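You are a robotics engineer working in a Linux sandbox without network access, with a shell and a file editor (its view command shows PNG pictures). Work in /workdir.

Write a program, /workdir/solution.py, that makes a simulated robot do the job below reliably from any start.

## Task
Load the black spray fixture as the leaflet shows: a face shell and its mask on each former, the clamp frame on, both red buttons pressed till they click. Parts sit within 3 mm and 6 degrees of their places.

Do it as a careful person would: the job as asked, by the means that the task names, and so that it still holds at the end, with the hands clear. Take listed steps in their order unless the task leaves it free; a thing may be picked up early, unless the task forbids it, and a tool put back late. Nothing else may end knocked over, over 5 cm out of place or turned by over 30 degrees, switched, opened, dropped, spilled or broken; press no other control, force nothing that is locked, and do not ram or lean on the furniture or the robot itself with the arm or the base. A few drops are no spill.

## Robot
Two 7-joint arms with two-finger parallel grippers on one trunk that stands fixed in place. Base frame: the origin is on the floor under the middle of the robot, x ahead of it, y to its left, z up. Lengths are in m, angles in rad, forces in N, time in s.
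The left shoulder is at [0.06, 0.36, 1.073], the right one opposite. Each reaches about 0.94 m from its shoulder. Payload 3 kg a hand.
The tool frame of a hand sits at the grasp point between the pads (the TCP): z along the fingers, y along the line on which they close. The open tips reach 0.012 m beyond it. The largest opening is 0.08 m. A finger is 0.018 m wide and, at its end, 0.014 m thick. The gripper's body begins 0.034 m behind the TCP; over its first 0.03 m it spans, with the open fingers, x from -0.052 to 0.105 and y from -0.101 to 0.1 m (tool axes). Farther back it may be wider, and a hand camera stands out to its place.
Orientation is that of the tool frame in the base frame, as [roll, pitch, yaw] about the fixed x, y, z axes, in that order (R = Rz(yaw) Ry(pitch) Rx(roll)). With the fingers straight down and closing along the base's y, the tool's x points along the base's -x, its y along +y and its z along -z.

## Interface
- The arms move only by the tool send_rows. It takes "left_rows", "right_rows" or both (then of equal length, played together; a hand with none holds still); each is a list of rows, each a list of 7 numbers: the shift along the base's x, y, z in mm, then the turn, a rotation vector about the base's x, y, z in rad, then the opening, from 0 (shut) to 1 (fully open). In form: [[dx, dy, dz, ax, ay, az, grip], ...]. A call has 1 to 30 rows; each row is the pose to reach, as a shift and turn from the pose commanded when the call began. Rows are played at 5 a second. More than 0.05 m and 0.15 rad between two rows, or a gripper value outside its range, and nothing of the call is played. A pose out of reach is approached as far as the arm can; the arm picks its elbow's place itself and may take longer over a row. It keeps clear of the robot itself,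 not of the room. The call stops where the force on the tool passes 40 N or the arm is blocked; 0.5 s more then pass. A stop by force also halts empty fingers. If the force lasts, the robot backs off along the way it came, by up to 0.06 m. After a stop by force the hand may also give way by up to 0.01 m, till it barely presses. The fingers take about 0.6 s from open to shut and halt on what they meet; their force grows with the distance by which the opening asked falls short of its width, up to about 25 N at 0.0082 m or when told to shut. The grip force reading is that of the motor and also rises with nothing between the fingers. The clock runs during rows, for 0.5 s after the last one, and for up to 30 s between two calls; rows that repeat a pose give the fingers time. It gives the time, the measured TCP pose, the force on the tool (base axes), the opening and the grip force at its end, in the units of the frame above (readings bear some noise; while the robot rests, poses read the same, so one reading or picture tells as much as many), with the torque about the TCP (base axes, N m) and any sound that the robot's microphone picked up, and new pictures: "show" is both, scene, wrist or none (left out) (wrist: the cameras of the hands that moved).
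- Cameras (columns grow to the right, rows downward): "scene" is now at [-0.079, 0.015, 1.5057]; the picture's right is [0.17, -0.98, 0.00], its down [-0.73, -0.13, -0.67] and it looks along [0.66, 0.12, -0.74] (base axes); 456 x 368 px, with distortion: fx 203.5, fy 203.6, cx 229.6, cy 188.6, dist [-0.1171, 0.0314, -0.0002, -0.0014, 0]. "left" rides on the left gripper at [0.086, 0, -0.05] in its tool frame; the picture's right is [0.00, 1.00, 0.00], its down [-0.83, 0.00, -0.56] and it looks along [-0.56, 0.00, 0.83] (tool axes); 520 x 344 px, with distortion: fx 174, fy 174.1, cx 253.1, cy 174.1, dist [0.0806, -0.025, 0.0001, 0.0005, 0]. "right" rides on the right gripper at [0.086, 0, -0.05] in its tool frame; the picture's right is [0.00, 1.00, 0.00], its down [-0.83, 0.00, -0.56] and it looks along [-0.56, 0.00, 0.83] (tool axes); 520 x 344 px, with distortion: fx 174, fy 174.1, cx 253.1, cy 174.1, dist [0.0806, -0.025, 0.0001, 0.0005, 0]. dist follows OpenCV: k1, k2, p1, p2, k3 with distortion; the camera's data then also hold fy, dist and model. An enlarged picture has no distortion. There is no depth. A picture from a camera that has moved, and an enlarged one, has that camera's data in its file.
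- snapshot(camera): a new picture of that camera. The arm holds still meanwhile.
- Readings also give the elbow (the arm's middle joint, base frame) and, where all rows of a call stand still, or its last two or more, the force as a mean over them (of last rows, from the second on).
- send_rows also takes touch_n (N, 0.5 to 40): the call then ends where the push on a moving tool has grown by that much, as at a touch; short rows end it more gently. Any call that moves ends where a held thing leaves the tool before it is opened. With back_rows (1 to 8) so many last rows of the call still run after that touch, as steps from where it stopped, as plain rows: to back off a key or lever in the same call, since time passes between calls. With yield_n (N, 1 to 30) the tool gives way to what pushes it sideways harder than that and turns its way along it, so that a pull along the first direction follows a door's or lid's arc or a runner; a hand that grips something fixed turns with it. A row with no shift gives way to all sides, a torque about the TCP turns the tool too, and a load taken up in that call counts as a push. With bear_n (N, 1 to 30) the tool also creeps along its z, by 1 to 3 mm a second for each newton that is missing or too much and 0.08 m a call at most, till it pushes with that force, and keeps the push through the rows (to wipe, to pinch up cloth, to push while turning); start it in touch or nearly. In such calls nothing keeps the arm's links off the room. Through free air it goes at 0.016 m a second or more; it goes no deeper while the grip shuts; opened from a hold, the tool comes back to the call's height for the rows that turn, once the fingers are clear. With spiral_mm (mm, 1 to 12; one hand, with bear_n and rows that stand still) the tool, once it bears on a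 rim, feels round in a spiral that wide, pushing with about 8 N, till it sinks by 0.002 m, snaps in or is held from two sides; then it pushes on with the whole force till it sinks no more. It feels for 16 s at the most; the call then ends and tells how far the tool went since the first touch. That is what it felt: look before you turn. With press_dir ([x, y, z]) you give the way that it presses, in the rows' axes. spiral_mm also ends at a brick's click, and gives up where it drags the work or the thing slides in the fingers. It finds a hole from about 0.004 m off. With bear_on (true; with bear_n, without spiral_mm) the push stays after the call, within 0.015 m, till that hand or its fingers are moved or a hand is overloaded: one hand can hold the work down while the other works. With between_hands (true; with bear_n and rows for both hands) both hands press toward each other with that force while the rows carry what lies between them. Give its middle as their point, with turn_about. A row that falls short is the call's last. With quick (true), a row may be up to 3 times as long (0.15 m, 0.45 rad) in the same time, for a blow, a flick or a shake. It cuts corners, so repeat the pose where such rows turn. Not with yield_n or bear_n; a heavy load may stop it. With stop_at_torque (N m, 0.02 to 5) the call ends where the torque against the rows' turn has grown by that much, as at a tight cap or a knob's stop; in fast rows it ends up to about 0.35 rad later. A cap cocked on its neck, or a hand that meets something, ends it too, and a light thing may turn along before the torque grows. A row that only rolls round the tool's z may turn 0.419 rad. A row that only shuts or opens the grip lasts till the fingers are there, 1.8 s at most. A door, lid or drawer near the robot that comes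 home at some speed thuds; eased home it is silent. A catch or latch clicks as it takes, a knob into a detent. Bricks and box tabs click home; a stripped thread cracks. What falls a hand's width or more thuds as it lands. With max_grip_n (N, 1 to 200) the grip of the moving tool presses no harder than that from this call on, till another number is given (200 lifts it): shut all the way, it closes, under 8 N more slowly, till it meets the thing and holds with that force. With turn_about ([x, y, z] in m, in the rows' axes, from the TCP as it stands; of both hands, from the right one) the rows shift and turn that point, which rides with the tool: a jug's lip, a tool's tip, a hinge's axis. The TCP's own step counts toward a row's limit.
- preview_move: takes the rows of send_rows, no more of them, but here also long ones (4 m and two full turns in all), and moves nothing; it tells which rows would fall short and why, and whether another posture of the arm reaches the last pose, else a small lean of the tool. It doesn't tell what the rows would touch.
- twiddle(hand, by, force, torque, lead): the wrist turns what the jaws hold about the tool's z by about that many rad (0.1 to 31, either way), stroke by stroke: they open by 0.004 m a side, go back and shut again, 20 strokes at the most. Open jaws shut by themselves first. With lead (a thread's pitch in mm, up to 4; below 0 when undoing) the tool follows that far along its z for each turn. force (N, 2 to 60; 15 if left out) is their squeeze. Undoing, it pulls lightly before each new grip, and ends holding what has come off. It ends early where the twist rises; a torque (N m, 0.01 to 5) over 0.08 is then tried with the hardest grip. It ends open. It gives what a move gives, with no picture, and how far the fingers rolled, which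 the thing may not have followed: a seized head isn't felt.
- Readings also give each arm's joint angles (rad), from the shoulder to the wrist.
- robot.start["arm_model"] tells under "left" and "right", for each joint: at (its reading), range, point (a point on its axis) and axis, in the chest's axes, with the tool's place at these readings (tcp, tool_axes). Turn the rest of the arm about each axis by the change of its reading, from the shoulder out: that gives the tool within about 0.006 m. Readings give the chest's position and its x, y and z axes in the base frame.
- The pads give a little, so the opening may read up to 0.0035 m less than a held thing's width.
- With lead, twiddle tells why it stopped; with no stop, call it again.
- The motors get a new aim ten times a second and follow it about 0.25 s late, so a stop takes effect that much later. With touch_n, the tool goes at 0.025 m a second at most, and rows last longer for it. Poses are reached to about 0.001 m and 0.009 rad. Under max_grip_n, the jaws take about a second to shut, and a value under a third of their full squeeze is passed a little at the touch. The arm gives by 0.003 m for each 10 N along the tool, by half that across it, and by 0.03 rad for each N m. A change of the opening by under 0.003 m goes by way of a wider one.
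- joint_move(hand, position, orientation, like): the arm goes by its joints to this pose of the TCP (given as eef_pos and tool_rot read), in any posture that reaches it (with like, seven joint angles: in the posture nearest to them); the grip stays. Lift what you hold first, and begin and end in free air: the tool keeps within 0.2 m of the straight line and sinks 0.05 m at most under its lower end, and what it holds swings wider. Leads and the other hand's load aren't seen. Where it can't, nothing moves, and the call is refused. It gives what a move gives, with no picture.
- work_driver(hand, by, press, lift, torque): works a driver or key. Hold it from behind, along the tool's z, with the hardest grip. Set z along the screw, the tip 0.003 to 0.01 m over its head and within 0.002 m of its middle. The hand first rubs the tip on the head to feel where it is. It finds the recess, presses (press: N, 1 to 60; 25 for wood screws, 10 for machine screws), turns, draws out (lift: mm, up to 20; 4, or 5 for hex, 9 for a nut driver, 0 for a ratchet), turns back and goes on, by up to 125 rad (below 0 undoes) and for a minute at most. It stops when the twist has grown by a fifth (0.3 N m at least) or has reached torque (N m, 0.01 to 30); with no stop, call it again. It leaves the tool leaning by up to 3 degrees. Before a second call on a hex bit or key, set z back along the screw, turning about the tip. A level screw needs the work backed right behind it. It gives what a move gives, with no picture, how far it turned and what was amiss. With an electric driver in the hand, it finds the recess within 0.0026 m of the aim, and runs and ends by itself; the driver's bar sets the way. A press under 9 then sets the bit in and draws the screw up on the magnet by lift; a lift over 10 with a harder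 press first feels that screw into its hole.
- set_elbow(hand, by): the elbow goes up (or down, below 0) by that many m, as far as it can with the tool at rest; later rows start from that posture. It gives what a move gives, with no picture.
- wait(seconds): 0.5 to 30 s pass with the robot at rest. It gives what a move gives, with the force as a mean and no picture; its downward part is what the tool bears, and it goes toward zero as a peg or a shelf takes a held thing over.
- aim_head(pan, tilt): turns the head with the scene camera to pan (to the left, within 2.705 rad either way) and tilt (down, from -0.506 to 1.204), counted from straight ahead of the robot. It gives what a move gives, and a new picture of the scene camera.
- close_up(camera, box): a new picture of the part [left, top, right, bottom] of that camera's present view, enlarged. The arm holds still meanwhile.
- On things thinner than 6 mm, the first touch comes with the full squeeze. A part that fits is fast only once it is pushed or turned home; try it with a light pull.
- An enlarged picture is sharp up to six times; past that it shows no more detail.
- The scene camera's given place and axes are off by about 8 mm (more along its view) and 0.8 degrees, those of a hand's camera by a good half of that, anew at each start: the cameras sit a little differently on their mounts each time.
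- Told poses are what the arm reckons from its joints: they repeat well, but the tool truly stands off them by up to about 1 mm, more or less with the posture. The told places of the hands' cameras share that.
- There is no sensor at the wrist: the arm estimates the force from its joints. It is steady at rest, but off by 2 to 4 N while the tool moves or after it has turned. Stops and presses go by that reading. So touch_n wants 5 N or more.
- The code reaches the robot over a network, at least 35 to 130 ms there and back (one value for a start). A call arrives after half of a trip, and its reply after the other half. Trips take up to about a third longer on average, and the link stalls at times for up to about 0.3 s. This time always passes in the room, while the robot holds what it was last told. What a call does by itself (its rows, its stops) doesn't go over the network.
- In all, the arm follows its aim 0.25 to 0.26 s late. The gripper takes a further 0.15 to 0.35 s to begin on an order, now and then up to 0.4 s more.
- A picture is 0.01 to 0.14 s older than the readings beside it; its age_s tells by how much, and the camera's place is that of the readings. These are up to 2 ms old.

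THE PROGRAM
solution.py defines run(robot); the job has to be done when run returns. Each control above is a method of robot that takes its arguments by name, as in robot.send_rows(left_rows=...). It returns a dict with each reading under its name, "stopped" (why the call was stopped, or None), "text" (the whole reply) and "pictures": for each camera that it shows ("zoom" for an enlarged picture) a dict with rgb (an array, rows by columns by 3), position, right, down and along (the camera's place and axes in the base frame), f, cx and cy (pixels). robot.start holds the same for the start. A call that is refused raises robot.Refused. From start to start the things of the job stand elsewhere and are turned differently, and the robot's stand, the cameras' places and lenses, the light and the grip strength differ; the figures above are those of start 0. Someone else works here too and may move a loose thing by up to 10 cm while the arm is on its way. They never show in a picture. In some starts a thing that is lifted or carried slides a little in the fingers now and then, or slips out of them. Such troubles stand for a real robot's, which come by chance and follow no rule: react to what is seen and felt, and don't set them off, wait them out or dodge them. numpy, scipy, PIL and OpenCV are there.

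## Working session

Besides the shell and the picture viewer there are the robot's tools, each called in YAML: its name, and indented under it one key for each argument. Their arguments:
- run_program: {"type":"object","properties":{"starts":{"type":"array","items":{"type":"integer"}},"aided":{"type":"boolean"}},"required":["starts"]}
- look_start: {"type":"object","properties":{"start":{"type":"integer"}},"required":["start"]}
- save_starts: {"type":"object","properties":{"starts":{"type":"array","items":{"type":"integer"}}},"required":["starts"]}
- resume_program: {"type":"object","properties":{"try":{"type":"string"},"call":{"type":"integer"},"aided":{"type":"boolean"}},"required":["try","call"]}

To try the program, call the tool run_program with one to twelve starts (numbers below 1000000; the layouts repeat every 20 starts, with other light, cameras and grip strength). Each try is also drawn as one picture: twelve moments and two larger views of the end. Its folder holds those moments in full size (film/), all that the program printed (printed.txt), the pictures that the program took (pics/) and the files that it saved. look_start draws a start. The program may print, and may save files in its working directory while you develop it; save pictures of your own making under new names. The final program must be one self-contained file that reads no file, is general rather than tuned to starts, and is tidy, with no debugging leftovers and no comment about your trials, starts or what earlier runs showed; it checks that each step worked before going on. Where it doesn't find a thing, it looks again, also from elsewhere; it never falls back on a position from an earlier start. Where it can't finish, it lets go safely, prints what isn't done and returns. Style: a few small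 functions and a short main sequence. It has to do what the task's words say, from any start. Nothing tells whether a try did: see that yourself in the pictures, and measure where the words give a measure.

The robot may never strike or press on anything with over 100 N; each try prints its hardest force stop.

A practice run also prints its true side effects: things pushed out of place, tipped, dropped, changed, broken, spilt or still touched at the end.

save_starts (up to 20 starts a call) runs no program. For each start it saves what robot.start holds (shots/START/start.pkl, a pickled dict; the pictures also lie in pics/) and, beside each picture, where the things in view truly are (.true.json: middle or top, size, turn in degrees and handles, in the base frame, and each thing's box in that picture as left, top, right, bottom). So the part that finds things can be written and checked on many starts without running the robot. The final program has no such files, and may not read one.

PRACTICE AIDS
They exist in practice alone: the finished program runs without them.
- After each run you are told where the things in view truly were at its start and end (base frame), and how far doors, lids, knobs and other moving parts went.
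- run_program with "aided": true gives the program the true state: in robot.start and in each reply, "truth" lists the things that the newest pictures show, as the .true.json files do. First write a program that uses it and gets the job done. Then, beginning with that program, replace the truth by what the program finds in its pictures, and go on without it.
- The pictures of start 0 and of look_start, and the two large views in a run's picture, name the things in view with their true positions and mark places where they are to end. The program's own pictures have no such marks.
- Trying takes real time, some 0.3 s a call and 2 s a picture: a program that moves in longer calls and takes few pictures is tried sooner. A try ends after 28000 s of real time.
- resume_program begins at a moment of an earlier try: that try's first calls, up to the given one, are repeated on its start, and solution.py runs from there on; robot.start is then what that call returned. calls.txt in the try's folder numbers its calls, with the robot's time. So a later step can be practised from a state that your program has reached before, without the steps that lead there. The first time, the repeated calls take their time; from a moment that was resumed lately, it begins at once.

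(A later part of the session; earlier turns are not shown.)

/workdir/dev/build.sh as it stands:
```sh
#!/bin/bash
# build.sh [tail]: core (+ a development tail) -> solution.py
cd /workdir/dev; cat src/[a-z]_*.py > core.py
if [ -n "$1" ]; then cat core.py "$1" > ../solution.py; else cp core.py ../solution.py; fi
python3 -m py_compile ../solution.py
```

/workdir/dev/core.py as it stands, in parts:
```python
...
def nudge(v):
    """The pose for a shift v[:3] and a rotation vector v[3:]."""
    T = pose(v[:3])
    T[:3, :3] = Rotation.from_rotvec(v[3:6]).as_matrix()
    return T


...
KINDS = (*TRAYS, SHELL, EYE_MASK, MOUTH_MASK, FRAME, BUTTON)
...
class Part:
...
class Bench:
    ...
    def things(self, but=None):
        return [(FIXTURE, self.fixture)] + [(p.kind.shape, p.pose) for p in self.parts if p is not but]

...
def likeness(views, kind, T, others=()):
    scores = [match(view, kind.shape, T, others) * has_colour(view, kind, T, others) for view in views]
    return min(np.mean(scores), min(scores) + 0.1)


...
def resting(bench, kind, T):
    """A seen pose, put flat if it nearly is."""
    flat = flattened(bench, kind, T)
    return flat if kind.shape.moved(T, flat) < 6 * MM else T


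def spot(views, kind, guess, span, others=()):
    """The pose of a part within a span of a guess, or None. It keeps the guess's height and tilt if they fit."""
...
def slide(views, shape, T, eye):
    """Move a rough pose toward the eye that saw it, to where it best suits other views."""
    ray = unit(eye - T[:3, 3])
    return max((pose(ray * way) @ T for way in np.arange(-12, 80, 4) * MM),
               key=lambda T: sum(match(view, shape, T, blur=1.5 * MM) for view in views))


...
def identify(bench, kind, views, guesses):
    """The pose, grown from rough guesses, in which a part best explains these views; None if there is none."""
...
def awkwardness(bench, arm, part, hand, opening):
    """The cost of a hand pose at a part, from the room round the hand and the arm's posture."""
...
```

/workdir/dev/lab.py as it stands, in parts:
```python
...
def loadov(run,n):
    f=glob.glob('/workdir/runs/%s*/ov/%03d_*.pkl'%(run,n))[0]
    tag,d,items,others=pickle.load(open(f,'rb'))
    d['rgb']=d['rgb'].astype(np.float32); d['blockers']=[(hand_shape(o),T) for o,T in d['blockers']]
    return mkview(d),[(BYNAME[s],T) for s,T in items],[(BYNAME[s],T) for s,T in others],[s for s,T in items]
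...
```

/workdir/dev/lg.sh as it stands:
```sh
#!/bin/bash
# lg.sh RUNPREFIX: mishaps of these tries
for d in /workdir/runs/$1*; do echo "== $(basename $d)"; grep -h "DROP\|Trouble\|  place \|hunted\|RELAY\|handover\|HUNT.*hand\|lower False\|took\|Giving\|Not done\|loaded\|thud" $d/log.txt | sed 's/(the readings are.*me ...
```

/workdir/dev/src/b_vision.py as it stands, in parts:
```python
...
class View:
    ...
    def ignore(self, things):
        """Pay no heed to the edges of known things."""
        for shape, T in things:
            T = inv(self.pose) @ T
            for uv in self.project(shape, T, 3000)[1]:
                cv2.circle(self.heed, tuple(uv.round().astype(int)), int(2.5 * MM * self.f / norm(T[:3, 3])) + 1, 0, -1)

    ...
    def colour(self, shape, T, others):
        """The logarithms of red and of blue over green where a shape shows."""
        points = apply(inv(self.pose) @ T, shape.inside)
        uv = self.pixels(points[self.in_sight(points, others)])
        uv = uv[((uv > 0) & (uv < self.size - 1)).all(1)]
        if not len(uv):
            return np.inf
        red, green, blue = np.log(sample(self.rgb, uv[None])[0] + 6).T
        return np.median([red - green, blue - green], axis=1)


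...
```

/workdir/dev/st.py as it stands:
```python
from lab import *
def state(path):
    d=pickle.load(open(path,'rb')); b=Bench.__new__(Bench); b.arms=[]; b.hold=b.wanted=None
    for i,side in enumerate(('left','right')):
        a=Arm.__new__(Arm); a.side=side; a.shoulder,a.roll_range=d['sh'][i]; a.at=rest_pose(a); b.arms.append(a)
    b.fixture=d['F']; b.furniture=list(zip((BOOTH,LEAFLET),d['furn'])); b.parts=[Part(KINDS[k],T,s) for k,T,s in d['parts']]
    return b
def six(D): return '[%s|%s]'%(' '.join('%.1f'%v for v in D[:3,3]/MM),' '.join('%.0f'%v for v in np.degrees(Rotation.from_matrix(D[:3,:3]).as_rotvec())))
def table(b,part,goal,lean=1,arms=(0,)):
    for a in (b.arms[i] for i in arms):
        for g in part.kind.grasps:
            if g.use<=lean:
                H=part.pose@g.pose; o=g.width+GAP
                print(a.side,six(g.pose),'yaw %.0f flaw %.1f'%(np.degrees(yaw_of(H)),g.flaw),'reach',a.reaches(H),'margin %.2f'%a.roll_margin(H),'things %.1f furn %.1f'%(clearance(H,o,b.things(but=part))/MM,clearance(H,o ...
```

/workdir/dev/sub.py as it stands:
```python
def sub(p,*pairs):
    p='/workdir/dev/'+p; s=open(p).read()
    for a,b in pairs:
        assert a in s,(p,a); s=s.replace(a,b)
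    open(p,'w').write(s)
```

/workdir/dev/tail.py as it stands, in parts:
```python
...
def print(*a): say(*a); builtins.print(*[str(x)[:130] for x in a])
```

```bash
cd /workdir/dev; python3 - <<'E'
from sub import sub
sub('src/b_vision.py',("            return np.inf\n","            return np.full(2, np.inf)\n"))
E
./build.sh; cat > fuzz.py <<'E'
from st import *
import traceback,warnings
warnings.simplefilter('error')
rng=np.random.default_rng(int(sys.argv[1])); F=sorted(glob.glob('/workdir/runs/031*/ov/*.pkl')); t0=time.time(); n=0; errs={}
while time.time()-t0<float(sys.argv[2]):
    f=F[rng.integers(len(F))]; run=f.split('/')[3]; v,it,o,nm=loadov(run,int(f.split('/')[-1][:3]))
    b=state(sorted(glob.glob('/workdir/runs/%s/state_*.pkl'%run))[0]); kind=KINDS[rng.integers(len(KINDS))]
    base=[v.pose,it[0][1] if it else b.fixture,b.fixture][rng.integers(3)]
    T=base@nudge(np.r_[rng.normal(size=3)*rng.choice([0,0.005,0.05,0.3]),rng.normal(size=3)*rng.choice([0,0.1,2])])
    for name,fn in dict(like=lambda:likeness([v,v],kind,T,b.things()),spot=lambda:spot([v],kind,resting(b,kind,T),0.01,b.things()),ident=lambda:identify(b,kind,[v],[slide([v],kind.shape,T,b.fixture[:3,3]+(-0.6,0,0.7))]),ign=lambda:v.ignore([(kind.shape,T)]),awk=lambda:awkwardness(b,b.arms[0],Part(kind,T),T,0.05)).items():
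        n+=1; t=time.time()
        try: fn()
        except Exception as e:
            k=traceback.format_exc().split('\n')[-5:]; k=str(k)[:400]
            if k not in errs: print(name,kind.name,(inv(v.pose)@T)[:3,3],traceback.format_exc()[-700:],flush=True)
            errs[k]=errs.get(k,0)+1
        if time.time()-t>30: print('slow',name,kind.name,(inv(v.pose)@T)[:3,3],time.time()-t,flush=True)
print(n,list(errs.values()))
E
export OMP_NUM_THREADS=1 OPENBLAS_NUM_THREADS=1; (timeout 400 python3 fuzz.py 1 240 > f1.out 2>&1 &); timeout 400 python3 fuzz.py 2 240; sleep 10; cat f1.out; ./lg.sh 031_start20[23]; ./lg.sh 031_start21[46]
```

```text
like red button [ 0. -0.  0.] v],[slide([v],kind.shape,T,b.fixture[:3,3]+(-0.6,0,0.7))]),ign=lambda:v.ignore([(kind.shape,T)]),awk=lambda:awkwardness(b,b.arms[0],Part(kind,T),T,0.05)).items():
                                    ~~~~~~~~^^^^^^^^^^^^^^^^^^^^^^^^^
  File "/workdir/dev/core.py", line 773, in likeness
    scores = [match(view, kind.shape, T, others) * has_colour(view, kind, T, others) for view in views]
              ~~~~~^^^^^^^^^^^^^^^^^^^^^^^^^^^^^
  File "/workdir/dev/core.py", line 468, in match
    field = edge_field(view, max(1.0, round(2 * blur * view.f / T[2, 3]) / 2))
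                                            ~~~~~~~~~~~~~~~~~~^~~~~~~~~
RuntimeWarning: divide by zero encountered in scalar divide

spot red button [ 0. -0.  0.] ev/core.py", line 806, in spot
    guesses = [guess] + [T for _, T in scan(views[-1], kind, guess, span, 2 * MM, 2)]
                                       ~~~~^^^^^^^^^^^^^^^^^^^^^^^^^^^^^^^^^^^^^^^^^
  File "/workdir/dev/core.py", line 787, in scan
    return [hit for hit in search(view, kind.shape, middle, (span, span), step, yaws, keep, tumble)
                           ~~~~~~^^^^^^^^^^^^^^^^^^^^^^^^^^^^^^^^^^^^^^^^^^^^^^^^^^^^^^^^^^^^^^^^^^
  File "/workdir/dev/core.py", line 393, in search
    field = edge_field(view, max(0.8, 0.5 * step * view.f / T[2, 3]))
                                      ~~~~~~~~~~~~~~~~~~~~^~~~~~~~~
RuntimeWarning: divide by zero encountered in scalar divide

ign red button [ 0. -0.  0.]                                                                                                                                                                                                                                 ~~~~~~~~^^^^^^^^^^^^^^^^^^
  File "/workdir/dev/core.py", line 351, in ignore
    cv2.circle(self.heed, tuple(uv.round().astype(int)), int(2.5 * MM * self.f / norm(T[:3, 3])) + 1, 0, -1)
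    ~~~~~~~~~~^^^^^^^^^^^^^^^^^^^^^^^^^^^^^^^^^^^^^^^^^^^^^^^^^^^^^^^^^^^^^^^^^^^^^^^^^^^^^^^^^^^^^^^^^^^^^^
cv2.error: OpenCV(4.12.0) :-1: error: (-5:Bad argument) in function 'circle'
> Overload resolution failed:
>  - integer won't fit into a C int
>  - integer won't fit into a C int


like steel mouth mask [ 0. -0.  0.] ^^^^^^^^^^^^^^^^^^^^
  File "/workdir/dev/core.py", line 773, in likeness
    scores = [match(view, kind.shape, T, others) * has_colour(view, kind, T, others) for view in views]
              ~~~~~^^^^^^^^^^^^^^^^^^^^^^^^^^^^^
  File "/workdir/dev/core.py", line 468, in match
    field = edge_field(view, max(1.0, round(2 * blur * view.f / T[2, 3]) / 2))
  File "/workdir/dev/core.py", line 383, in edge_field
    smooth = cv2.GaussianBlur(view.rgb, (0, 0), blur)
cv2.error: OpenCV(4.12.0) /io/opencv/modules/imgproc/src/smooth.dispatch.cpp:293: error: (-215:Assertion failed) ksize.width > 0 && ksize.width % 2 == 1 && ksize.height > 0 && ksize.height % 2 == 1 in function 'createGaussianKernels'


ign steel mouth mask [0. 0. 0.] :3,3]+(-0.6,0,0.7))]),ign=lambda:v.ignore([(kind.shape,T)]),awk=lambda:awkwardness(b,b.arms[0],Part(kind,T),T,0.05)).items():
                                                                                                                                                                                                                                       ~~~~~~~~^^^^^^^^^^^^^^^^^^
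  File "/workdir/dev/core.py", line 351, in ignore
    cv2.circle(self.heed, tuple(uv.round().astype(int)), int(2.5 * MM * self.f / norm(T[:3, 3])) + 1, 0, -1)
                                                             ~~~~~~~~~~~~~~~~~~^~~~~~~~~~~~~~~~
RuntimeWarning: divide by zero encountered in scalar divide

1955 [10, 24, 15, 9, 1]
Exception ignored in: <_io.FileIO name='/workdir/runs/031_start209/ov/033_insp.pkl' mode='rb' closefd=True>
Traceback (most recent call last):
  File "/workdir/dev/lab.py", line 33, in loadov
    tag,d,items,others=pickle.load(open(f,'rb'))
ResourceWarning: unclosed file <_io.BufferedReader name='/workdir/runs/031_start209/ov/033_insp.pkl'>
Exception ignored in: <_io.FileIO name='/workdir/runs/031_start209/state_1.pkl' mode='rb' closefd=True>
Traceback (most recent call last):
  File "/workdir/dev/st.py", line 3, in state
    d=pickle.load(open(path,'rb')); b=Bench.__new__(Bench); b.arms=[]; b.hold=b.wanted=None
ResourceWarning: unclosed file <_io.BufferedReader name='/workdir/runs/031_start209/state_1.pkl'>
Exception ignored in: <_io.FileIO name='/workdir/runs/031_start214/ov/028_spot.pkl' mode='rb' closefd=True>
Traceback (most recent call last):
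  File "/workdir/dev/lab.py", line 33, in loadov
    tag,d,items,others=pickle.load(open(f,'rb'))
ResourceWarning: unclosed file <_io.BufferedReader name='/workdir/runs/031_start214/ov/028_spot.pkl'>
Exception ignored in: <_io.FileIO name='/workdir/runs/031_start214/state_1.pkl' mode='rb' closefd=True>
Traceback (most recent call last):
  File "/workdir/dev/st.py", line 3, in state
    d=pickle.load(open(path,'rb')); b=Bench.__new__(Bench); b.arms=[]; b.hold=b.wanted=None
ResourceWarning: unclosed file <_io.BufferedReader name='/workdir/runs/031_start214/state_1.pkl'>
Exception ignored in: <_io.FileIO name='/workdir/runs/031_start204/ov/024_spot.pkl' mode='rb' closefd=True>
Traceback (most recent call last):
  File "/workdir/dev/lab.py", line 33, in loadov
    tag,d,items,others=pickle.load(open(f,'rb'))
ResourceWarning: unclosed file <_io.BufferedReader name='/workdir/runs/031_start204/ov/024_spot.pkl'>
Exception ignored in: <_io.FileIO name='/workdir/runs/031_start204/state_1.pkl' mode='rb' closefd=True>
Traceback (most recent call last):
  File "/workdir/dev/st.py", line 3, in state
    d=pickle.load(open(path,'rb')); b=Bench.__new__(Bench); b.arms=[]; b.hold=b.wanted=None
ResourceWarning: unclosed file <_io.BufferedReader name='/workdir/runs/031_start204/state_1.pkl'>
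Exception ignored in: <_io.FileIO name='/workdir/runs/031_start216/ov/015_spot.pkl' mode='rb' closefd=True>
Traceback (most recent call last):
  File "/workdir/dev/lab.py", line 33, in loadov
    tag,d,items,others=pickle.load(open(f,'rb'))
ResourceWarning: unclosed file <_io.BufferedReader name='/workdir/runs/031_start216/ov/015_spot.pkl'>
Exception ignored in: <_io.FileIO name='/workdir/runs/031_start216/state_1.pkl' mode='rb' closefd=True>
Traceback (most recent call last):
  File "/workdir/dev/st.py", line 3, in state
    d=pickle.load(open(path,'rb')); b=Bench.__new__(Bench); b.arms=[]; b.hold=b.wanted=None
ResourceWarning: unclosed file <_io.BufferedReader name='/workdir/runs/031_start216/state_1.pkl'>
Exception ignored in: <_io.FileIO name='/workdir/runs/031_start217/ov/017_meas.pkl' mode='rb' closefd=True>
Traceback (most recent call last):
  File "/workdir/dev/lab.py", line 33, in loadov
    tag,d,items,others=pickle.load(open(f,'rb'))
ResourceWarning: unclosed file <_io.BufferedReader name='/workdir/runs/031_start217/ov/017_meas.pkl'>
Exception ignored in: <_io.FileIO name='/workdir/runs/031_start217/state_1.pkl' mode='rb' closefd=True>
Traceback (most recent call last):
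  File "/workdir/dev/st.py", line 3, in state
    d=pickle.load(open(path,'rb')); b=Bench.__new__(Bench); b.arms=[]; b.hold=b.wanted=None
ResourceWarning: unclosed file <_io.BufferedReader name='/workdir/runs/031_start217/state_1.pkl'>
Exception ignored in: <_io.FileIO name='/workdir/runs/031_start202/ov/081_spot.pkl' mode='rb' closefd=True>
Traceback (most recent call last):
  File "/workdir/dev/lab.py", line 33, in loadov
    tag,d,items,others=pickle.load(open(f,'rb'))
ResourceWarning: unclosed file <_io.BufferedReader name='/workdir/runs/031_start202/ov/081_spot.pkl'>
Exception ignored in: <_io.FileIO name='/workdir/runs/031_start202/state_1.pkl' mode='rb' closefd=True>
Traceback (most recent call last):
  File "/workdir/dev/st.py", line 3, in state
    d=pickle.load(open(path,'rb')); b=Bench.__new__(Bench); b.arms=[]; b.hold=b.wanted=None
ResourceWarning: unclosed file <_io.BufferedReader name='/workdir/runs/031_start202/state_1.pkl'>
Exception ignored in: <_io.FileIO name='/workdir/runs/031_start218/ov/033_insp.pkl' mode='rb' closefd=True>
Traceback (most recent call last):
  File "/workdir/dev/lab.py", line 33, in loadov
    tag,d,items,others=pickle.load(open(f,'rb'))
ResourceWarning: unclosed file <_io.BufferedReader name='/workdir/runs/031_start218/ov/033_insp.pkl'>
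Exception ignored in: <_io.FileIO name='/workdir/runs/031_start218/state_1.pkl' mode='rb' closefd=True>
Traceback (most recent call last):
  File "/workdir/dev/st.py", line 3, in state
    d=pickle.load(open(path,'rb')); b=Bench.__new__(Bench); b.arms=[]; b.hold=b.wanted=None
ResourceWarning: unclosed file <_io.BufferedReader name='/workdir/runs/031_start218/state_1.pkl'>
Exception ignored in: <_io.FileIO name='/workdir/runs/031_start203/ov/003_spot.pkl' mode='rb' closefd=True>
Traceback (most recent call last):
  File "/workdir/dev/lab.py", line 33, in loadov
    tag,d,items,others=pickle.load(open(f,'rb'))
ResourceWarning: unclosed file <_io.BufferedReader name='/workdir/runs/031_start203/ov/003_spot.pkl'>
Exception ignored in: <_io.FileIO name='/workdir/runs/031_start203/state_1.pkl' mode='rb' closefd=True>
Traceback (most recent call last):
  File "/workdir/dev/st.py", line 3, in state
    d=pickle.load(open(path,'rb')); b=Bench.__new__(Bench); b.arms=[]; b.hold=b.wanted=None
ResourceWarning: unclosed file <_io.BufferedReader name='/workdir/runs/031_start203/state_1.pkl'>
Exception ignored in: <_io.FileIO name='/workdir/runs/031_start219/ov/052_spot.pkl' mode='rb' closefd=True>
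Traceback (most recent call last):
  File "/workdir/dev/lab.py", line 33, in loadov
    tag,d,items,others=pickle.load(open(f,'rb'))
ResourceWarning: unclosed file <_io.BufferedReader name='/workdir/runs/031_start219/ov/052_spot.pkl'>
Exception ignored in: <_io.FileIO name='/workdir/runs/031_start219/state_1.pkl' mode='rb' closefd=True>
Traceback (most recent call last):
  File "/workdir/dev/st.py", line 3, in state
    d=pickle.load(open(path,'rb')); b=Bench.__new__(Bench); b.arms=[]; b.hold=b.wanted=None
ResourceWarning: unclosed file <_io.BufferedReader name='/workdir/runs/031_start219/state_1.pkl'>
Exception ignored in: <_io.FileIO name='/workdir/runs/031_start218/ov/074_insp.pkl' mode='rb' closefd=True>
Traceback (most recent call last):
  File "/workdir/dev/lab.py", line 33, in loadov
    tag,d,items,others=pickle.load(open(f,'rb'))
ResourceWarning: unclosed file <_io.BufferedReader name='/workdir/runs/031_start218/ov/074_insp.pkl'>
Exception ignored in: <_io.FileIO name='/workdir/runs/031_start218/state_1.pkl' mode='rb' closefd=True>
Traceback (most recent call last):
  File "/workdir/dev/st.py", line 3, in state
    d=pickle.load(open(path,'rb')); b=Bench.__new__(Bench); b.arms=[]; b.hold=b.wanted=None
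ResourceWarning: unclosed file <_io.BufferedReader name='/workdir/runs/031_start218/state_1.pkl'>
Exception ignored in: <_io.FileIO name='/workdir/runs/031_start217/ov/016_meas.pkl' mode='rb' closefd=True>
Traceback (most recent call last):
  File "/workdir/dev/lab.py", line 33, in loadov
    tag,d,items,others=pickle.load(open(f,'rb'))
ResourceWarning: unclosed file <_io.BufferedReader name='/workdir/runs/031_start217/ov/016_meas.pkl'>
Exception ignored in: <_io.FileIO name='/workdir/runs/031_start217/state_1.pkl' mode='rb' closefd=True>
< truncated lines 158-4054 >
...name='/workdir/runs/031_start219/ov/040_spot.pkl'>
Exception ignored in: <_io.FileIO name='/workdir/runs/031_start219/state_1.pkl' mode='rb' closefd=True>
Traceback (most recent call last):
  File "/workdir/dev/st.py", line 3, in state
    d=pickle.load(open(path,'rb')); b=Bench.__new__(Bench); b.arms=[]; b.hold=b.wanted=None
ResourceWarning: unclosed file <_io.BufferedReader name='/workdir/runs/031_start219/state_1.pkl'>
Exception ignored in: <_io.FileIO name='/workdir/runs/031_start214/ov/015_spot.pkl' mode='rb' closefd=True>
Traceback (most recent call last):
  File "/workdir/dev/lab.py", line 33, in loadov
    tag,d,items,others=pickle.load(open(f,'rb'))
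ResourceWarning: unclosed file <_io.BufferedReader name='/workdir/runs/031_start214/ov/015_spot.pkl'>
Exception ignored in: <_io.FileIO name='/workdir/runs/031_start214/state_1.pkl' mode='rb' closefd=True>
Traceback (most recent call last):
  File "/workdir/dev/st.py", line 3, in state
    d=pickle.load(open(path,'rb')); b=Bench.__new__(Bench); b.arms=[]; b.hold=b.wanted=None
ResourceWarning: unclosed file <_io.BufferedReader name='/workdir/runs/031_start214/state_1.pkl'>
Exception ignored in: <_io.FileIO name='/workdir/runs/031_start214/ov/049_insp.pkl' mode='rb' closefd=True>
Traceback (most recent call last):
  File "/workdir/dev/lab.py", line 33, in loadov
    tag,d,items,others=pickle.load(open(f,'rb'))
ResourceWarning: unclosed file <_io.BufferedReader name='/workdir/runs/031_start214/ov/049_insp.pkl'>
Exception ignored in: <_io.FileIO name='/workdir/runs/031_start214/state_1.pkl' mode='rb' closefd=True>
Traceback (most recent call last):
  File "/workdir/dev/st.py", line 3, in state
    d=pickle.load(open(path,'rb')); b=Bench.__new__(Bench); b.arms=[]; b.hold=b.wanted=None
ResourceWarning: unclosed file <_io.BufferedReader name='/workdir/runs/031_start214/state_1.pkl'>
Exception ignored in: <_io.FileIO name='/workdir/runs/031_start201/ov/038_spot.pkl' mode='rb' closefd=True>
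Traceback (most recent call last):
  File "/workdir/dev/lab.py", line 33, in loadov
    tag,d,items,others=pickle.load(open(f,'rb'))
ResourceWarning: unclosed file <_io.BufferedReader name='/workdir/runs/031_start201/ov/038_spot.pkl'>
Exception ignored in: <_io.FileIO name='/workdir/runs/031_start201/state_1.pkl' mode='rb' closefd=True>
Traceback (most recent call last):
  File "/workdir/dev/st.py", line 3, in state
    d=pickle.load(open(path,'rb')); b=Bench.__new__(Bench); b.arms=[]; b.hold=b.wanted=None
ResourceWarning: unclosed file <_io.BufferedReader name='/workdir/runs/031_start201/state_1.pkl'>
Exception ignored in: <_io.FileIO name='/workdir/runs/031_start218/ov/021_meas.pkl' mode='rb' closefd=True>
Traceback (most recent call last):
  File "/workdir/dev/lab.py", line 33, in loadov
    tag,d,items,others=pickle.load(open(f,'rb'))
ResourceWarning: unclosed file <_io.BufferedReader name='/workdir/runs/031_start218/ov/021_meas.pkl'>
Exception ignored in: <_io.FileIO name='/workdir/runs/031_start218/state_1.pkl' mode='rb' closefd=True>
Traceback (most recent call last):
  File "/workdir/dev/st.py", line 3, in state
    d=pickle.load(open(path,'rb')); b=Bench.__new__(Bench); b.arms=[]; b.hold=b.wanted=None
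ResourceWarning: unclosed file <_io.BufferedReader name='/workdir/runs/031_start218/state_1.pkl'>
Exception ignored in: <_io.FileIO name='/workdir/runs/031_start201/ov/036_spot.pkl' mode='rb' closefd=True>
Traceback (most recent call last):
  File "/workdir/dev/lab.py", line 33, in loadov
    tag,d,items,others=pickle.load(open(f,'rb'))
ResourceWarning: unclosed file <_io.BufferedReader name='/workdir/runs/031_start201/ov/036_spot.pkl'>
Exception ignored in: <_io.FileIO name='/workdir/runs/031_start201/state_1.pkl' mode='rb' closefd=True>
Traceback (most recent call last):
  File "/workdir/dev/st.py", line 3, in state
    d=pickle.load(open(path,'rb')); b=Bench.__new__(Bench); b.arms=[]; b.hold=b.wanted=None
ResourceWarning: unclosed file <_io.BufferedReader name='/workdir/runs/031_start201/state_1.pkl'>
Exception ignored in: <_io.FileIO name='/workdir/runs/031_start203/ov/009_spot.pkl' mode='rb' closefd=True>
Traceback (most recent call last):
  File "/workdir/dev/lab.py", line 33, in loadov
    tag,d,items,others=pickle.load(open(f,'rb'))
ResourceWarning: unclosed file <_io.BufferedReader name='/workdir/runs/031_start203/ov/009_spot.pkl'>
Exception ignored in: <_io.FileIO name='/workdir/runs/031_start203/state_1.pkl' mode='rb' closefd=True>
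Traceback (most recent call last):
  File "/workdir/dev/st.py", line 3, in state
    d=pickle.load(open(path,'rb')); b=Bench.__new__(Bench); b.arms=[]; b.hold=b.wanted=None
ResourceWarning: unclosed file <_io.BufferedReader name='/workdir/runs/031_start203/state_1.pkl'>
Exception ignored in: <_io.FileIO name='/workdir/runs/031_start209/ov/008_spot.pkl' mode='rb' closefd=True>
Traceback (most recent call last):
  File "/workdir/dev/lab.py", line 33, in loadov
    tag,d,items,others=pickle.load(open(f,'rb'))
ResourceWarning: unclosed file <_io.BufferedReader name='/workdir/runs/031_start209/ov/008_spot.pkl'>
Exception ignored in: <_io.FileIO name='/workdir/runs/031_start209/state_1.pkl' mode='rb' closefd=True>
Traceback (most recent call last):
  File "/workdir/dev/st.py", line 3, in state
    d=pickle.load(open(path,'rb')); b=Bench.__new__(Bench); b.arms=[]; b.hold=b.wanted=None
ResourceWarning: unclosed file <_io.BufferedReader name='/workdir/runs/031_start209/state_1.pkl'>
Exception ignored in: <_io.FileIO name='/workdir/runs/031_start203/ov/060_tile.pkl' mode='rb' closefd=True>
Traceback (most recent call last):
  File "/workdir/dev/lab.py", line 33, in loadov
    tag,d,items,others=pickle.load(open(f,'rb'))
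ResourceWarning: unclosed file <_io.BufferedReader name='/workdir/runs/031_start203/ov/060_tile.pkl'>
Exception ignored in: <_io.FileIO name='/workdir/runs/031_start203/state_1.pkl' mode='rb' closefd=True>
Traceback (most recent call last):
  File "/workdir/dev/st.py", line 3, in state
    d=pickle.load(open(path,'rb')); b=Bench.__new__(Bench); b.arms=[]; b.hold=b.wanted=None
ResourceWarning: unclosed file <_io.BufferedReader name='/workdir/runs/031_start203/state_1.pkl'>
Exception ignored in: <_io.FileIO name='/workdir/runs/031_start203/ov/055_hunt.pkl' mode='rb' closefd=True>
Traceback (most recent call last):
  File "/workdir/dev/lab.py", line 33, in loadov
    tag,d,items,others=pickle.load(open(f,'rb'))
ResourceWarning: unclosed file <_io.BufferedReader name='/workdir/runs/031_start203/ov/055_hunt.pkl'>
Exception ignored in: <_io.FileIO name='/workdir/runs/031_start203/state_1.pkl' mode='rb' closefd=True>
Traceback (most recent call last):
  File "/workdir/dev/st.py", line 3, in state
    d=pickle.load(open(path,'rb')); b=Bench.__new__(Bench); b.arms=[]; b.hold=b.wanted=None
ResourceWarning: unclosed file <_io.BufferedReader name='/workdir/runs/031_start203/state_1.pkl'>
Exception ignored in: <_io.FileIO name='/workdir/runs/031_start218/ov/007_spot.pkl' mode='rb' closefd=True>
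Traceback (most recent call last):
  File "/workdir/dev/lab.py", line 33, in loadov
    tag,d,items,others=pickle.load(open(f,'rb'))
ResourceWarning: unclosed file <_io.BufferedReader name='/workdir/runs/031_start218/ov/007_spot.pkl'>
Exception ignored in: <_io.FileIO name='/workdir/runs/031_start218/state_1.pkl' mode='rb' closefd=True>
Traceback (most recent call last):
  File "/workdir/dev/st.py", line 3, in state
    d=pickle.load(open(path,'rb')); b=Bench.__new__(Bench); b.arms=[]; b.hold=b.wanted=None
ResourceWarning: unclosed file <_io.BufferedReader name='/workdir/runs/031_start218/state_1.pkl'>
Exception ignored in: <_io.FileIO name='/workdir/runs/031_start218/ov/040_spot.pkl' mode='rb' closefd=True>
Traceback (most recent call last):
  File "/workdir/dev/lab.py", line 33, in loadov
    tag,d,items,others=pickle.load(open(f,'rb'))
ResourceWarning: unclosed file <_io.BufferedReader name='/workdir/runs/031_start218/ov/040_spot.pkl'>
Exception ignored in: <_io.FileIO name='/workdir/runs/031_start218/state_1.pkl' mode='rb' closefd=True>
Traceback (most recent call last):
  File "/workdir/dev/st.py", line 3, in state
    d=pickle.load(open(path,'rb')); b=Bench.__new__(Bench); b.arms=[]; b.hold=b.wanted=None
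ResourceWarning: unclosed file <_io.BufferedReader name='/workdir/runs/031_start218/state_1.pkl'>
Exception ignored in: <_io.FileIO name='/workdir/runs/031_start216/ov/006_spot.pkl' mode='rb' closefd=True>
Traceback (most recent call last):
  File "/workdir/dev/lab.py", line 33, in loadov
    tag,d,items,others=pickle.load(open(f,'rb'))
ResourceWarning: unclosed file <_io.BufferedReader name='/workdir/runs/031_start216/ov/006_spot.pkl'>
Exception ignored in: <_io.FileIO name='/workdir/runs/031_start216/state_1.pkl' mode='rb' closefd=True>
Traceback (most recent call last):
  File "/workdir/dev/st.py", line 3, in state
    d=pickle.load(open(path,'rb')); b=Bench.__new__(Bench); b.arms=[]; b.hold=b.wanted=None
ResourceWarning: unclosed file <_io.BufferedReader name='/workdir/runs/031_start216/state_1.pkl'>
Exception ignored in: <_io.FileIO name='/workdir/runs/031_start201/ov/066_spot.pkl' mode='rb' closefd=True>
Traceback (most recent call last):
  File "/workdir/dev/lab.py", line 33, in loadov
    tag,d,items,others=pickle.load(open(f,'rb'))
ResourceWarning: unclosed file <_io.BufferedReader name='/workdir/runs/031_start201/ov/066_spot.pkl'>
Exception ignored in: <_io.FileIO name='/workdir/runs/031_start201/state_1.pkl' mode='rb' closefd=True>
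Traceback (most recent call last):
  File "/workdir/dev/st.py", line 3, in state
    d=pickle.load(open(path,'rb')); b=Bench.__new__(Bench); b.arms=[]; b.hold=b.wanted=None
ResourceWarning: unclosed file <_io.BufferedReader name='/workdir/runs/031_start201/state_1.pkl'>
2045 [12, 10, 22, 2, 1]
== 031_start202
 224   choose took 8 s
 587 Trouble: the left arm was stopped ( 7 (left hand): the held thing left the tool)
 739 [54, 55]   place  (0.5082 0.3505 0.7509 y-68 t2.8) 0.82 0.87 middle [507.62 350.44 761.88] 25 s
1069 The fixture is loaded.
== 031_start203
 540 Trouble: the left arm was stopped ( 17 (left hand): the held thing left the tool)
 716 [54, 55]   place  (0.6951 0.3758 0.7630 y9 t10.5) 0.83 0.87 middle [693.07 375.56 773.77] 25 s
 837 [62, 63]   place NONE (0.7720 0.4726 0.7554 y53 t28.6) 0.11 0.10 middle [776.81 474.64 765.09] 4 s
 850 [64, 65]   place NONE (0.6476 0.3642 0.7772 y169 t149.0) 0.08 0.02 middle [642.22 362.27 767.78] 5 s
 863 [66, 67]   place NONE (0.7576 0.4902 0.7672 y138 t149.0) 0.07 0.07 middle [752.03 491.39 757.76] 4 s
 883 [68, 69]   place NONE (0.7122 0.5335 0.7858 y43 t180.0) 0.10 0.16 middle [712.21 533.53 774.79] 12 s
 896 [70, 71]   place NONE (0.7321 0.3953 0.7567 y-138 t0.0) 0.05 0.04 middle [732.09 395.3  767.66] 1 s
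== 031_start214
 199   choose took 7 s
 216   choose took 4 s
 229   choose took 8 s
 293 Trouble: a face shell is not where it was
 374 [38, 39]   place  (0.4276 -0.2130 0.7531 y-12 t0.5) 0.82 0.88 middle [ 426.58 -212.73  761.59] 14 s
 995 The fixture is loaded.
== 031_start216
 215   choose took 4 s
 378 Trouble: the left arm was stopped ( 3 (left hand): the held thing left the tool)Exception ignored in: <_io.FileIO name='/workdir/runs/031_start217/ov/075_insp.pkl' mode='rb' closefd=True>
Traceback (most recent call last):
  File "/workdir/dev/lab.py", line 33, in loadov
    tag,d,items,others=pickle.load(open(f,'rb'))
ResourceWarning: unclosed file <_io.BufferedReader name='/workdir/runs/031_start217/ov/075_insp.pkl'>
Exception ignored in: <_io.FileIO name='/workdir/runs/031_start217/state_1.pkl' mode='rb' closefd=True>
Traceback (most recent call last):
  File "/workdir/dev/st.py", line 3, in state
    d=pickle.load(open(path,'rb')); b=Bench.__new__(Bench); b.arms=[]; b.hold=b.wanted=None
ResourceWarning: unclosed file <_io.BufferedReader name='/workdir/runs/031_start217/state_1.pkl'>
Exception ignored in: <_io.FileIO name='/workdir/runs/031_start203/ov/004_spot.pkl' mode='rb' closefd=True>
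Traceback (most recent call last):
  File "/workdir/dev/lab.py", line 33, in loadov
    tag,d,items,others=pickle.load(open(f,'rb'))
ResourceWarning: unclosed file <_io.BufferedReader name='/workdir/runs/031_start203/ov/004_spot.pkl'>
Exception ignored in: <_io.FileIO name='/workdir/runs/031_start203/state_1.pkl' mode='rb' closefd=True>
Traceback (most recent call last):
  File "/workdir/dev/st.py", line 3, in state
    d=pickle.load(open(path,'rb')); b=Bench.__new__(Bench); b.arms=[]; b.hold=b.wanted=None
ResourceWarning: unclosed file <_io.BufferedReader name='/workdir/runs/031_start203/state_1.pkl'>
Exception ignored in: <_io.FileIO name='/workdir/runs/031_start218/ov/028_insp.pkl' mode='rb' closefd=True>
Traceback (most recent call last):
  File "/workdir/dev/lab.py", line 33, in loadov
    tag,d,items,others=pickle.load(open(f,'rb'))
ResourceWarning: unclosed file <_io.BufferedReader name='/workdir/runs/031_start218/ov/028_insp.pkl'>
Exception ignored in: <_io.FileIO name='/workdir/runs/031_start218/state_1.pkl' mode='rb' closefd=True>
Traceback (most recent call last):
  File "/workdir/dev/st.py", line 3, in state
    d=pickle.load(open(path,'rb')); b=Bench.__new__(Bench); b.arms=[]; b.hold=b.wanted=None
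ResourceWarning: unclosed file <_io.BufferedReader name='/workdir/runs/031_start218/state_1.pkl'>
Exception ignored in: <_io.FileIO name='/workdir/runs/031_start219/ov/004_spot.pkl' mode='rb' closefd=True>
Traceback (most recent call last):
  File "/workdir/dev/lab.py", line 33, in loadov
    tag,d,items,others=pickle.load(open(f,'rb'))
ResourceWarning: unclosed file <_io.BufferedReader name='/workdir/runs/031_start219/ov/004_spot.pkl'>
Exception ignored in: <_io.FileIO name='/workdir/runs/031_start219/state_1.pkl' mode='rb' closefd=True>
Traceback (most recent call last):
  File "/workdir/dev/st.py", line 3, in state
    d=pickle.load(open(path,'rb')); b=Bench.__new__(Bench); b.arms=[]; b.hold=b.wanted=None
ResourceWarning: unclosed file <_io.BufferedReader name='/workdir/runs/031_start219/state_1.pkl'>
Exception ignored in: <_io.FileIO name='/workdir/runs/031_start214/ov/067_spot.pkl' mode='rb' closefd=True>
Traceback (most recent call last):
  File "/workdir/dev/lab.py", line 33, in loadov
    tag,d,items,others=pickle.load(open(f,'rb'))
ResourceWarning: unclosed file <_io.BufferedReader name='/workdir/runs/031_start214/ov/067_spot.pkl'>
Exception ignored in: <_io.FileIO name='/workdir/runs/031_start214/state_1.pkl' mode='rb' closefd=True>
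Traceback (most recent call last):
  File "/workdir/dev/st.py", line 3, in state
    d=pickle.load(open(path,'rb')); b=Bench.__new__(Bench); b.arms=[]; b.hold=b.wanted=None
ResourceWarning: unclosed file <_io.BufferedReader name='/workdir/runs/031_start214/state_1.pkl'>
Exception ignored in: <_io.FileIO name='/workdir/runs/031_start217/ov/068_meas.pkl' mode='rb' closefd=True>
Traceback (most recent call last):
  File "/workdir/dev/lab.py", line 33, in loadov
< truncated lines 54-3859 >
...arms=[]; b.hold=b.wanted=None
ResourceWarning: unclosed file <_io.BufferedReader name='/workdir/runs/031_start204/state_1.pkl'>
Exception ignored in: <_io.FileIO name='/workdir/runs/031_start200/ov/006_spot.pkl' mode='rb' closefd=True>
Traceback (most recent call last):
  File "/workdir/dev/lab.py", line 33, in loadov
    tag,d,items,others=pickle.load(open(f,'rb'))
ResourceWarning: unclosed file <_io.BufferedReader name='/workdir/runs/031_start200/ov/006_spot.pkl'>
Exception ignored in: <_io.FileIO name='/workdir/runs/031_start200/state_1.pkl' mode='rb' closefd=True>
Traceback (most recent call last):
  File "/workdir/dev/st.py", line 3, in state
    d=pickle.load(open(path,'rb')); b=Bench.__new__(Bench); b.arms=[]; b.hold=b.wanted=None
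ResourceWarning: unclosed file <_io.BufferedReader name='/workdir/runs/031_start200/state_1.pkl'>
Exception ignored in: <_io.FileIO name='/workdir/runs/031_start219/ov/044_spot.pkl' mode='rb' closefd=True>
Traceback (most recent call last):
  File "/workdir/dev/lab.py", line 33, in loadov
    tag,d,items,others=pickle.load(open(f,'rb'))
ResourceWarning: unclosed file <_io.BufferedReader name='/workdir/runs/031_start219/ov/044_spot.pkl'>
Exception ignored in: <_io.FileIO name='/workdir/runs/031_start219/state_1.pkl' mode='rb' closefd=True>
Traceback (most recent call last):
  File "/workdir/dev/st.py", line 3, in state
    d=pickle.load(open(path,'rb')); b=Bench.__new__(Bench); b.arms=[]; b.hold=b.wanted=None
ResourceWarning: unclosed file <_io.BufferedReader name='/workdir/runs/031_start219/state_1.pkl'>
Exception ignored in: <_io.FileIO name='/workdir/runs/031_start218/ov/026_meas.pkl' mode='rb' closefd=True>
Traceback (most recent call last):
  File "/workdir/dev/lab.py", line 33, in loadov
    tag,d,items,others=pickle.load(open(f,'rb'))
ResourceWarning: unclosed file <_io.BufferedReader name='/workdir/runs/031_start218/ov/026_meas.pkl'>
Exception ignored in: <_io.FileIO name='/workdir/runs/031_start218/state_1.pkl' mode='rb' closefd=True>
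Traceback (most recent call last):
  File "/workdir/dev/st.py", line 3, in state
    d=pickle.load(open(path,'rb')); b=Bench.__new__(Bench); b.arms=[]; b.hold=b.wanted=None
ResourceWarning: unclosed file <_io.BufferedReader name='/workdir/runs/031_start218/state_1.pkl'>
Exception ignored in: <_io.FileIO name='/workdir/runs/031_start201/ov/050_spot.pkl' mode='rb' closefd=True>
Traceback (most recent call last):
  File "/workdir/dev/lab.py", line 33, in loadov
    tag,d,items,others=pickle.load(open(f,'rb'))
ResourceWarning: unclosed file <_io.BufferedReader name='/workdir/runs/031_start201/ov/050_spot.pkl'>
Exception ignored in: <_io.FileIO name='/workdir/runs/031_start201/state_1.pkl' mode='rb' closefd=True>
Traceback (most recent call last):
  File "/workdir/dev/st.py", line 3, in state
    d=pickle.load(open(path,'rb')); b=Bench.__new__(Bench); b.arms=[]; b.hold=b.wanted=None
ResourceWarning: unclosed file <_io.BufferedReader name='/workdir/runs/031_start201/state_1.pkl'>
Exception ignored in: <_io.FileIO name='/workdir/runs/031_start201/ov/028_spot.pkl' mode='rb' closefd=True>
Traceback (most recent call last):
  File "/workdir/dev/lab.py", line 33, in loadov
    tag,d,items,others=pickle.load(open(f,'rb'))
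ResourceWarning: unclosed file <_io.BufferedReader name='/workdir/runs/031_start201/ov/028_spot.pkl'>
Exception ignored in: <_io.FileIO name='/workdir/runs/031_start201/state_1.pkl' mode='rb' closefd=True>
Traceback (most recent call last):
  File "/workdir/dev/st.py", line 3, in state
    d=pickle.load(open(path,'rb')); b=Bench.__new__(Bench); b.arms=[]; b.hold=b.wanted=None
ResourceWarning: unclosed file <_io.BufferedReader name='/workdir/runs/031_start201/state_1.pkl'>
```

```bash
cd /workdir; ls; wc -l solution.py dev/src/*.py; cat dev/build.sh
```

```text
__pycache__
dev
pics
runs
shots
solution.py
start0
  1290 solution.py
   302 dev/src/a_shapes.py
   183 dev/src/b_vision.py
    95 dev/src/c_arm.py
   171 dev/src/d_bench.py
   197 dev/src/e_parts.py
   216 dev/src/f_handle.py
   126 dev/src/g_job.py
  2580 total
#!/bin/bash
# build.sh [tail]: core (+ a development tail) -> solution.py
cd /workdir/dev; cat src/[a-z]_*.py > core.py
if [ -n "$1" ]; then cat core.py "$1" > ../solution.py; else cp core.py ../solution.py; fi
python3 -m py_compile ../solution.py
```

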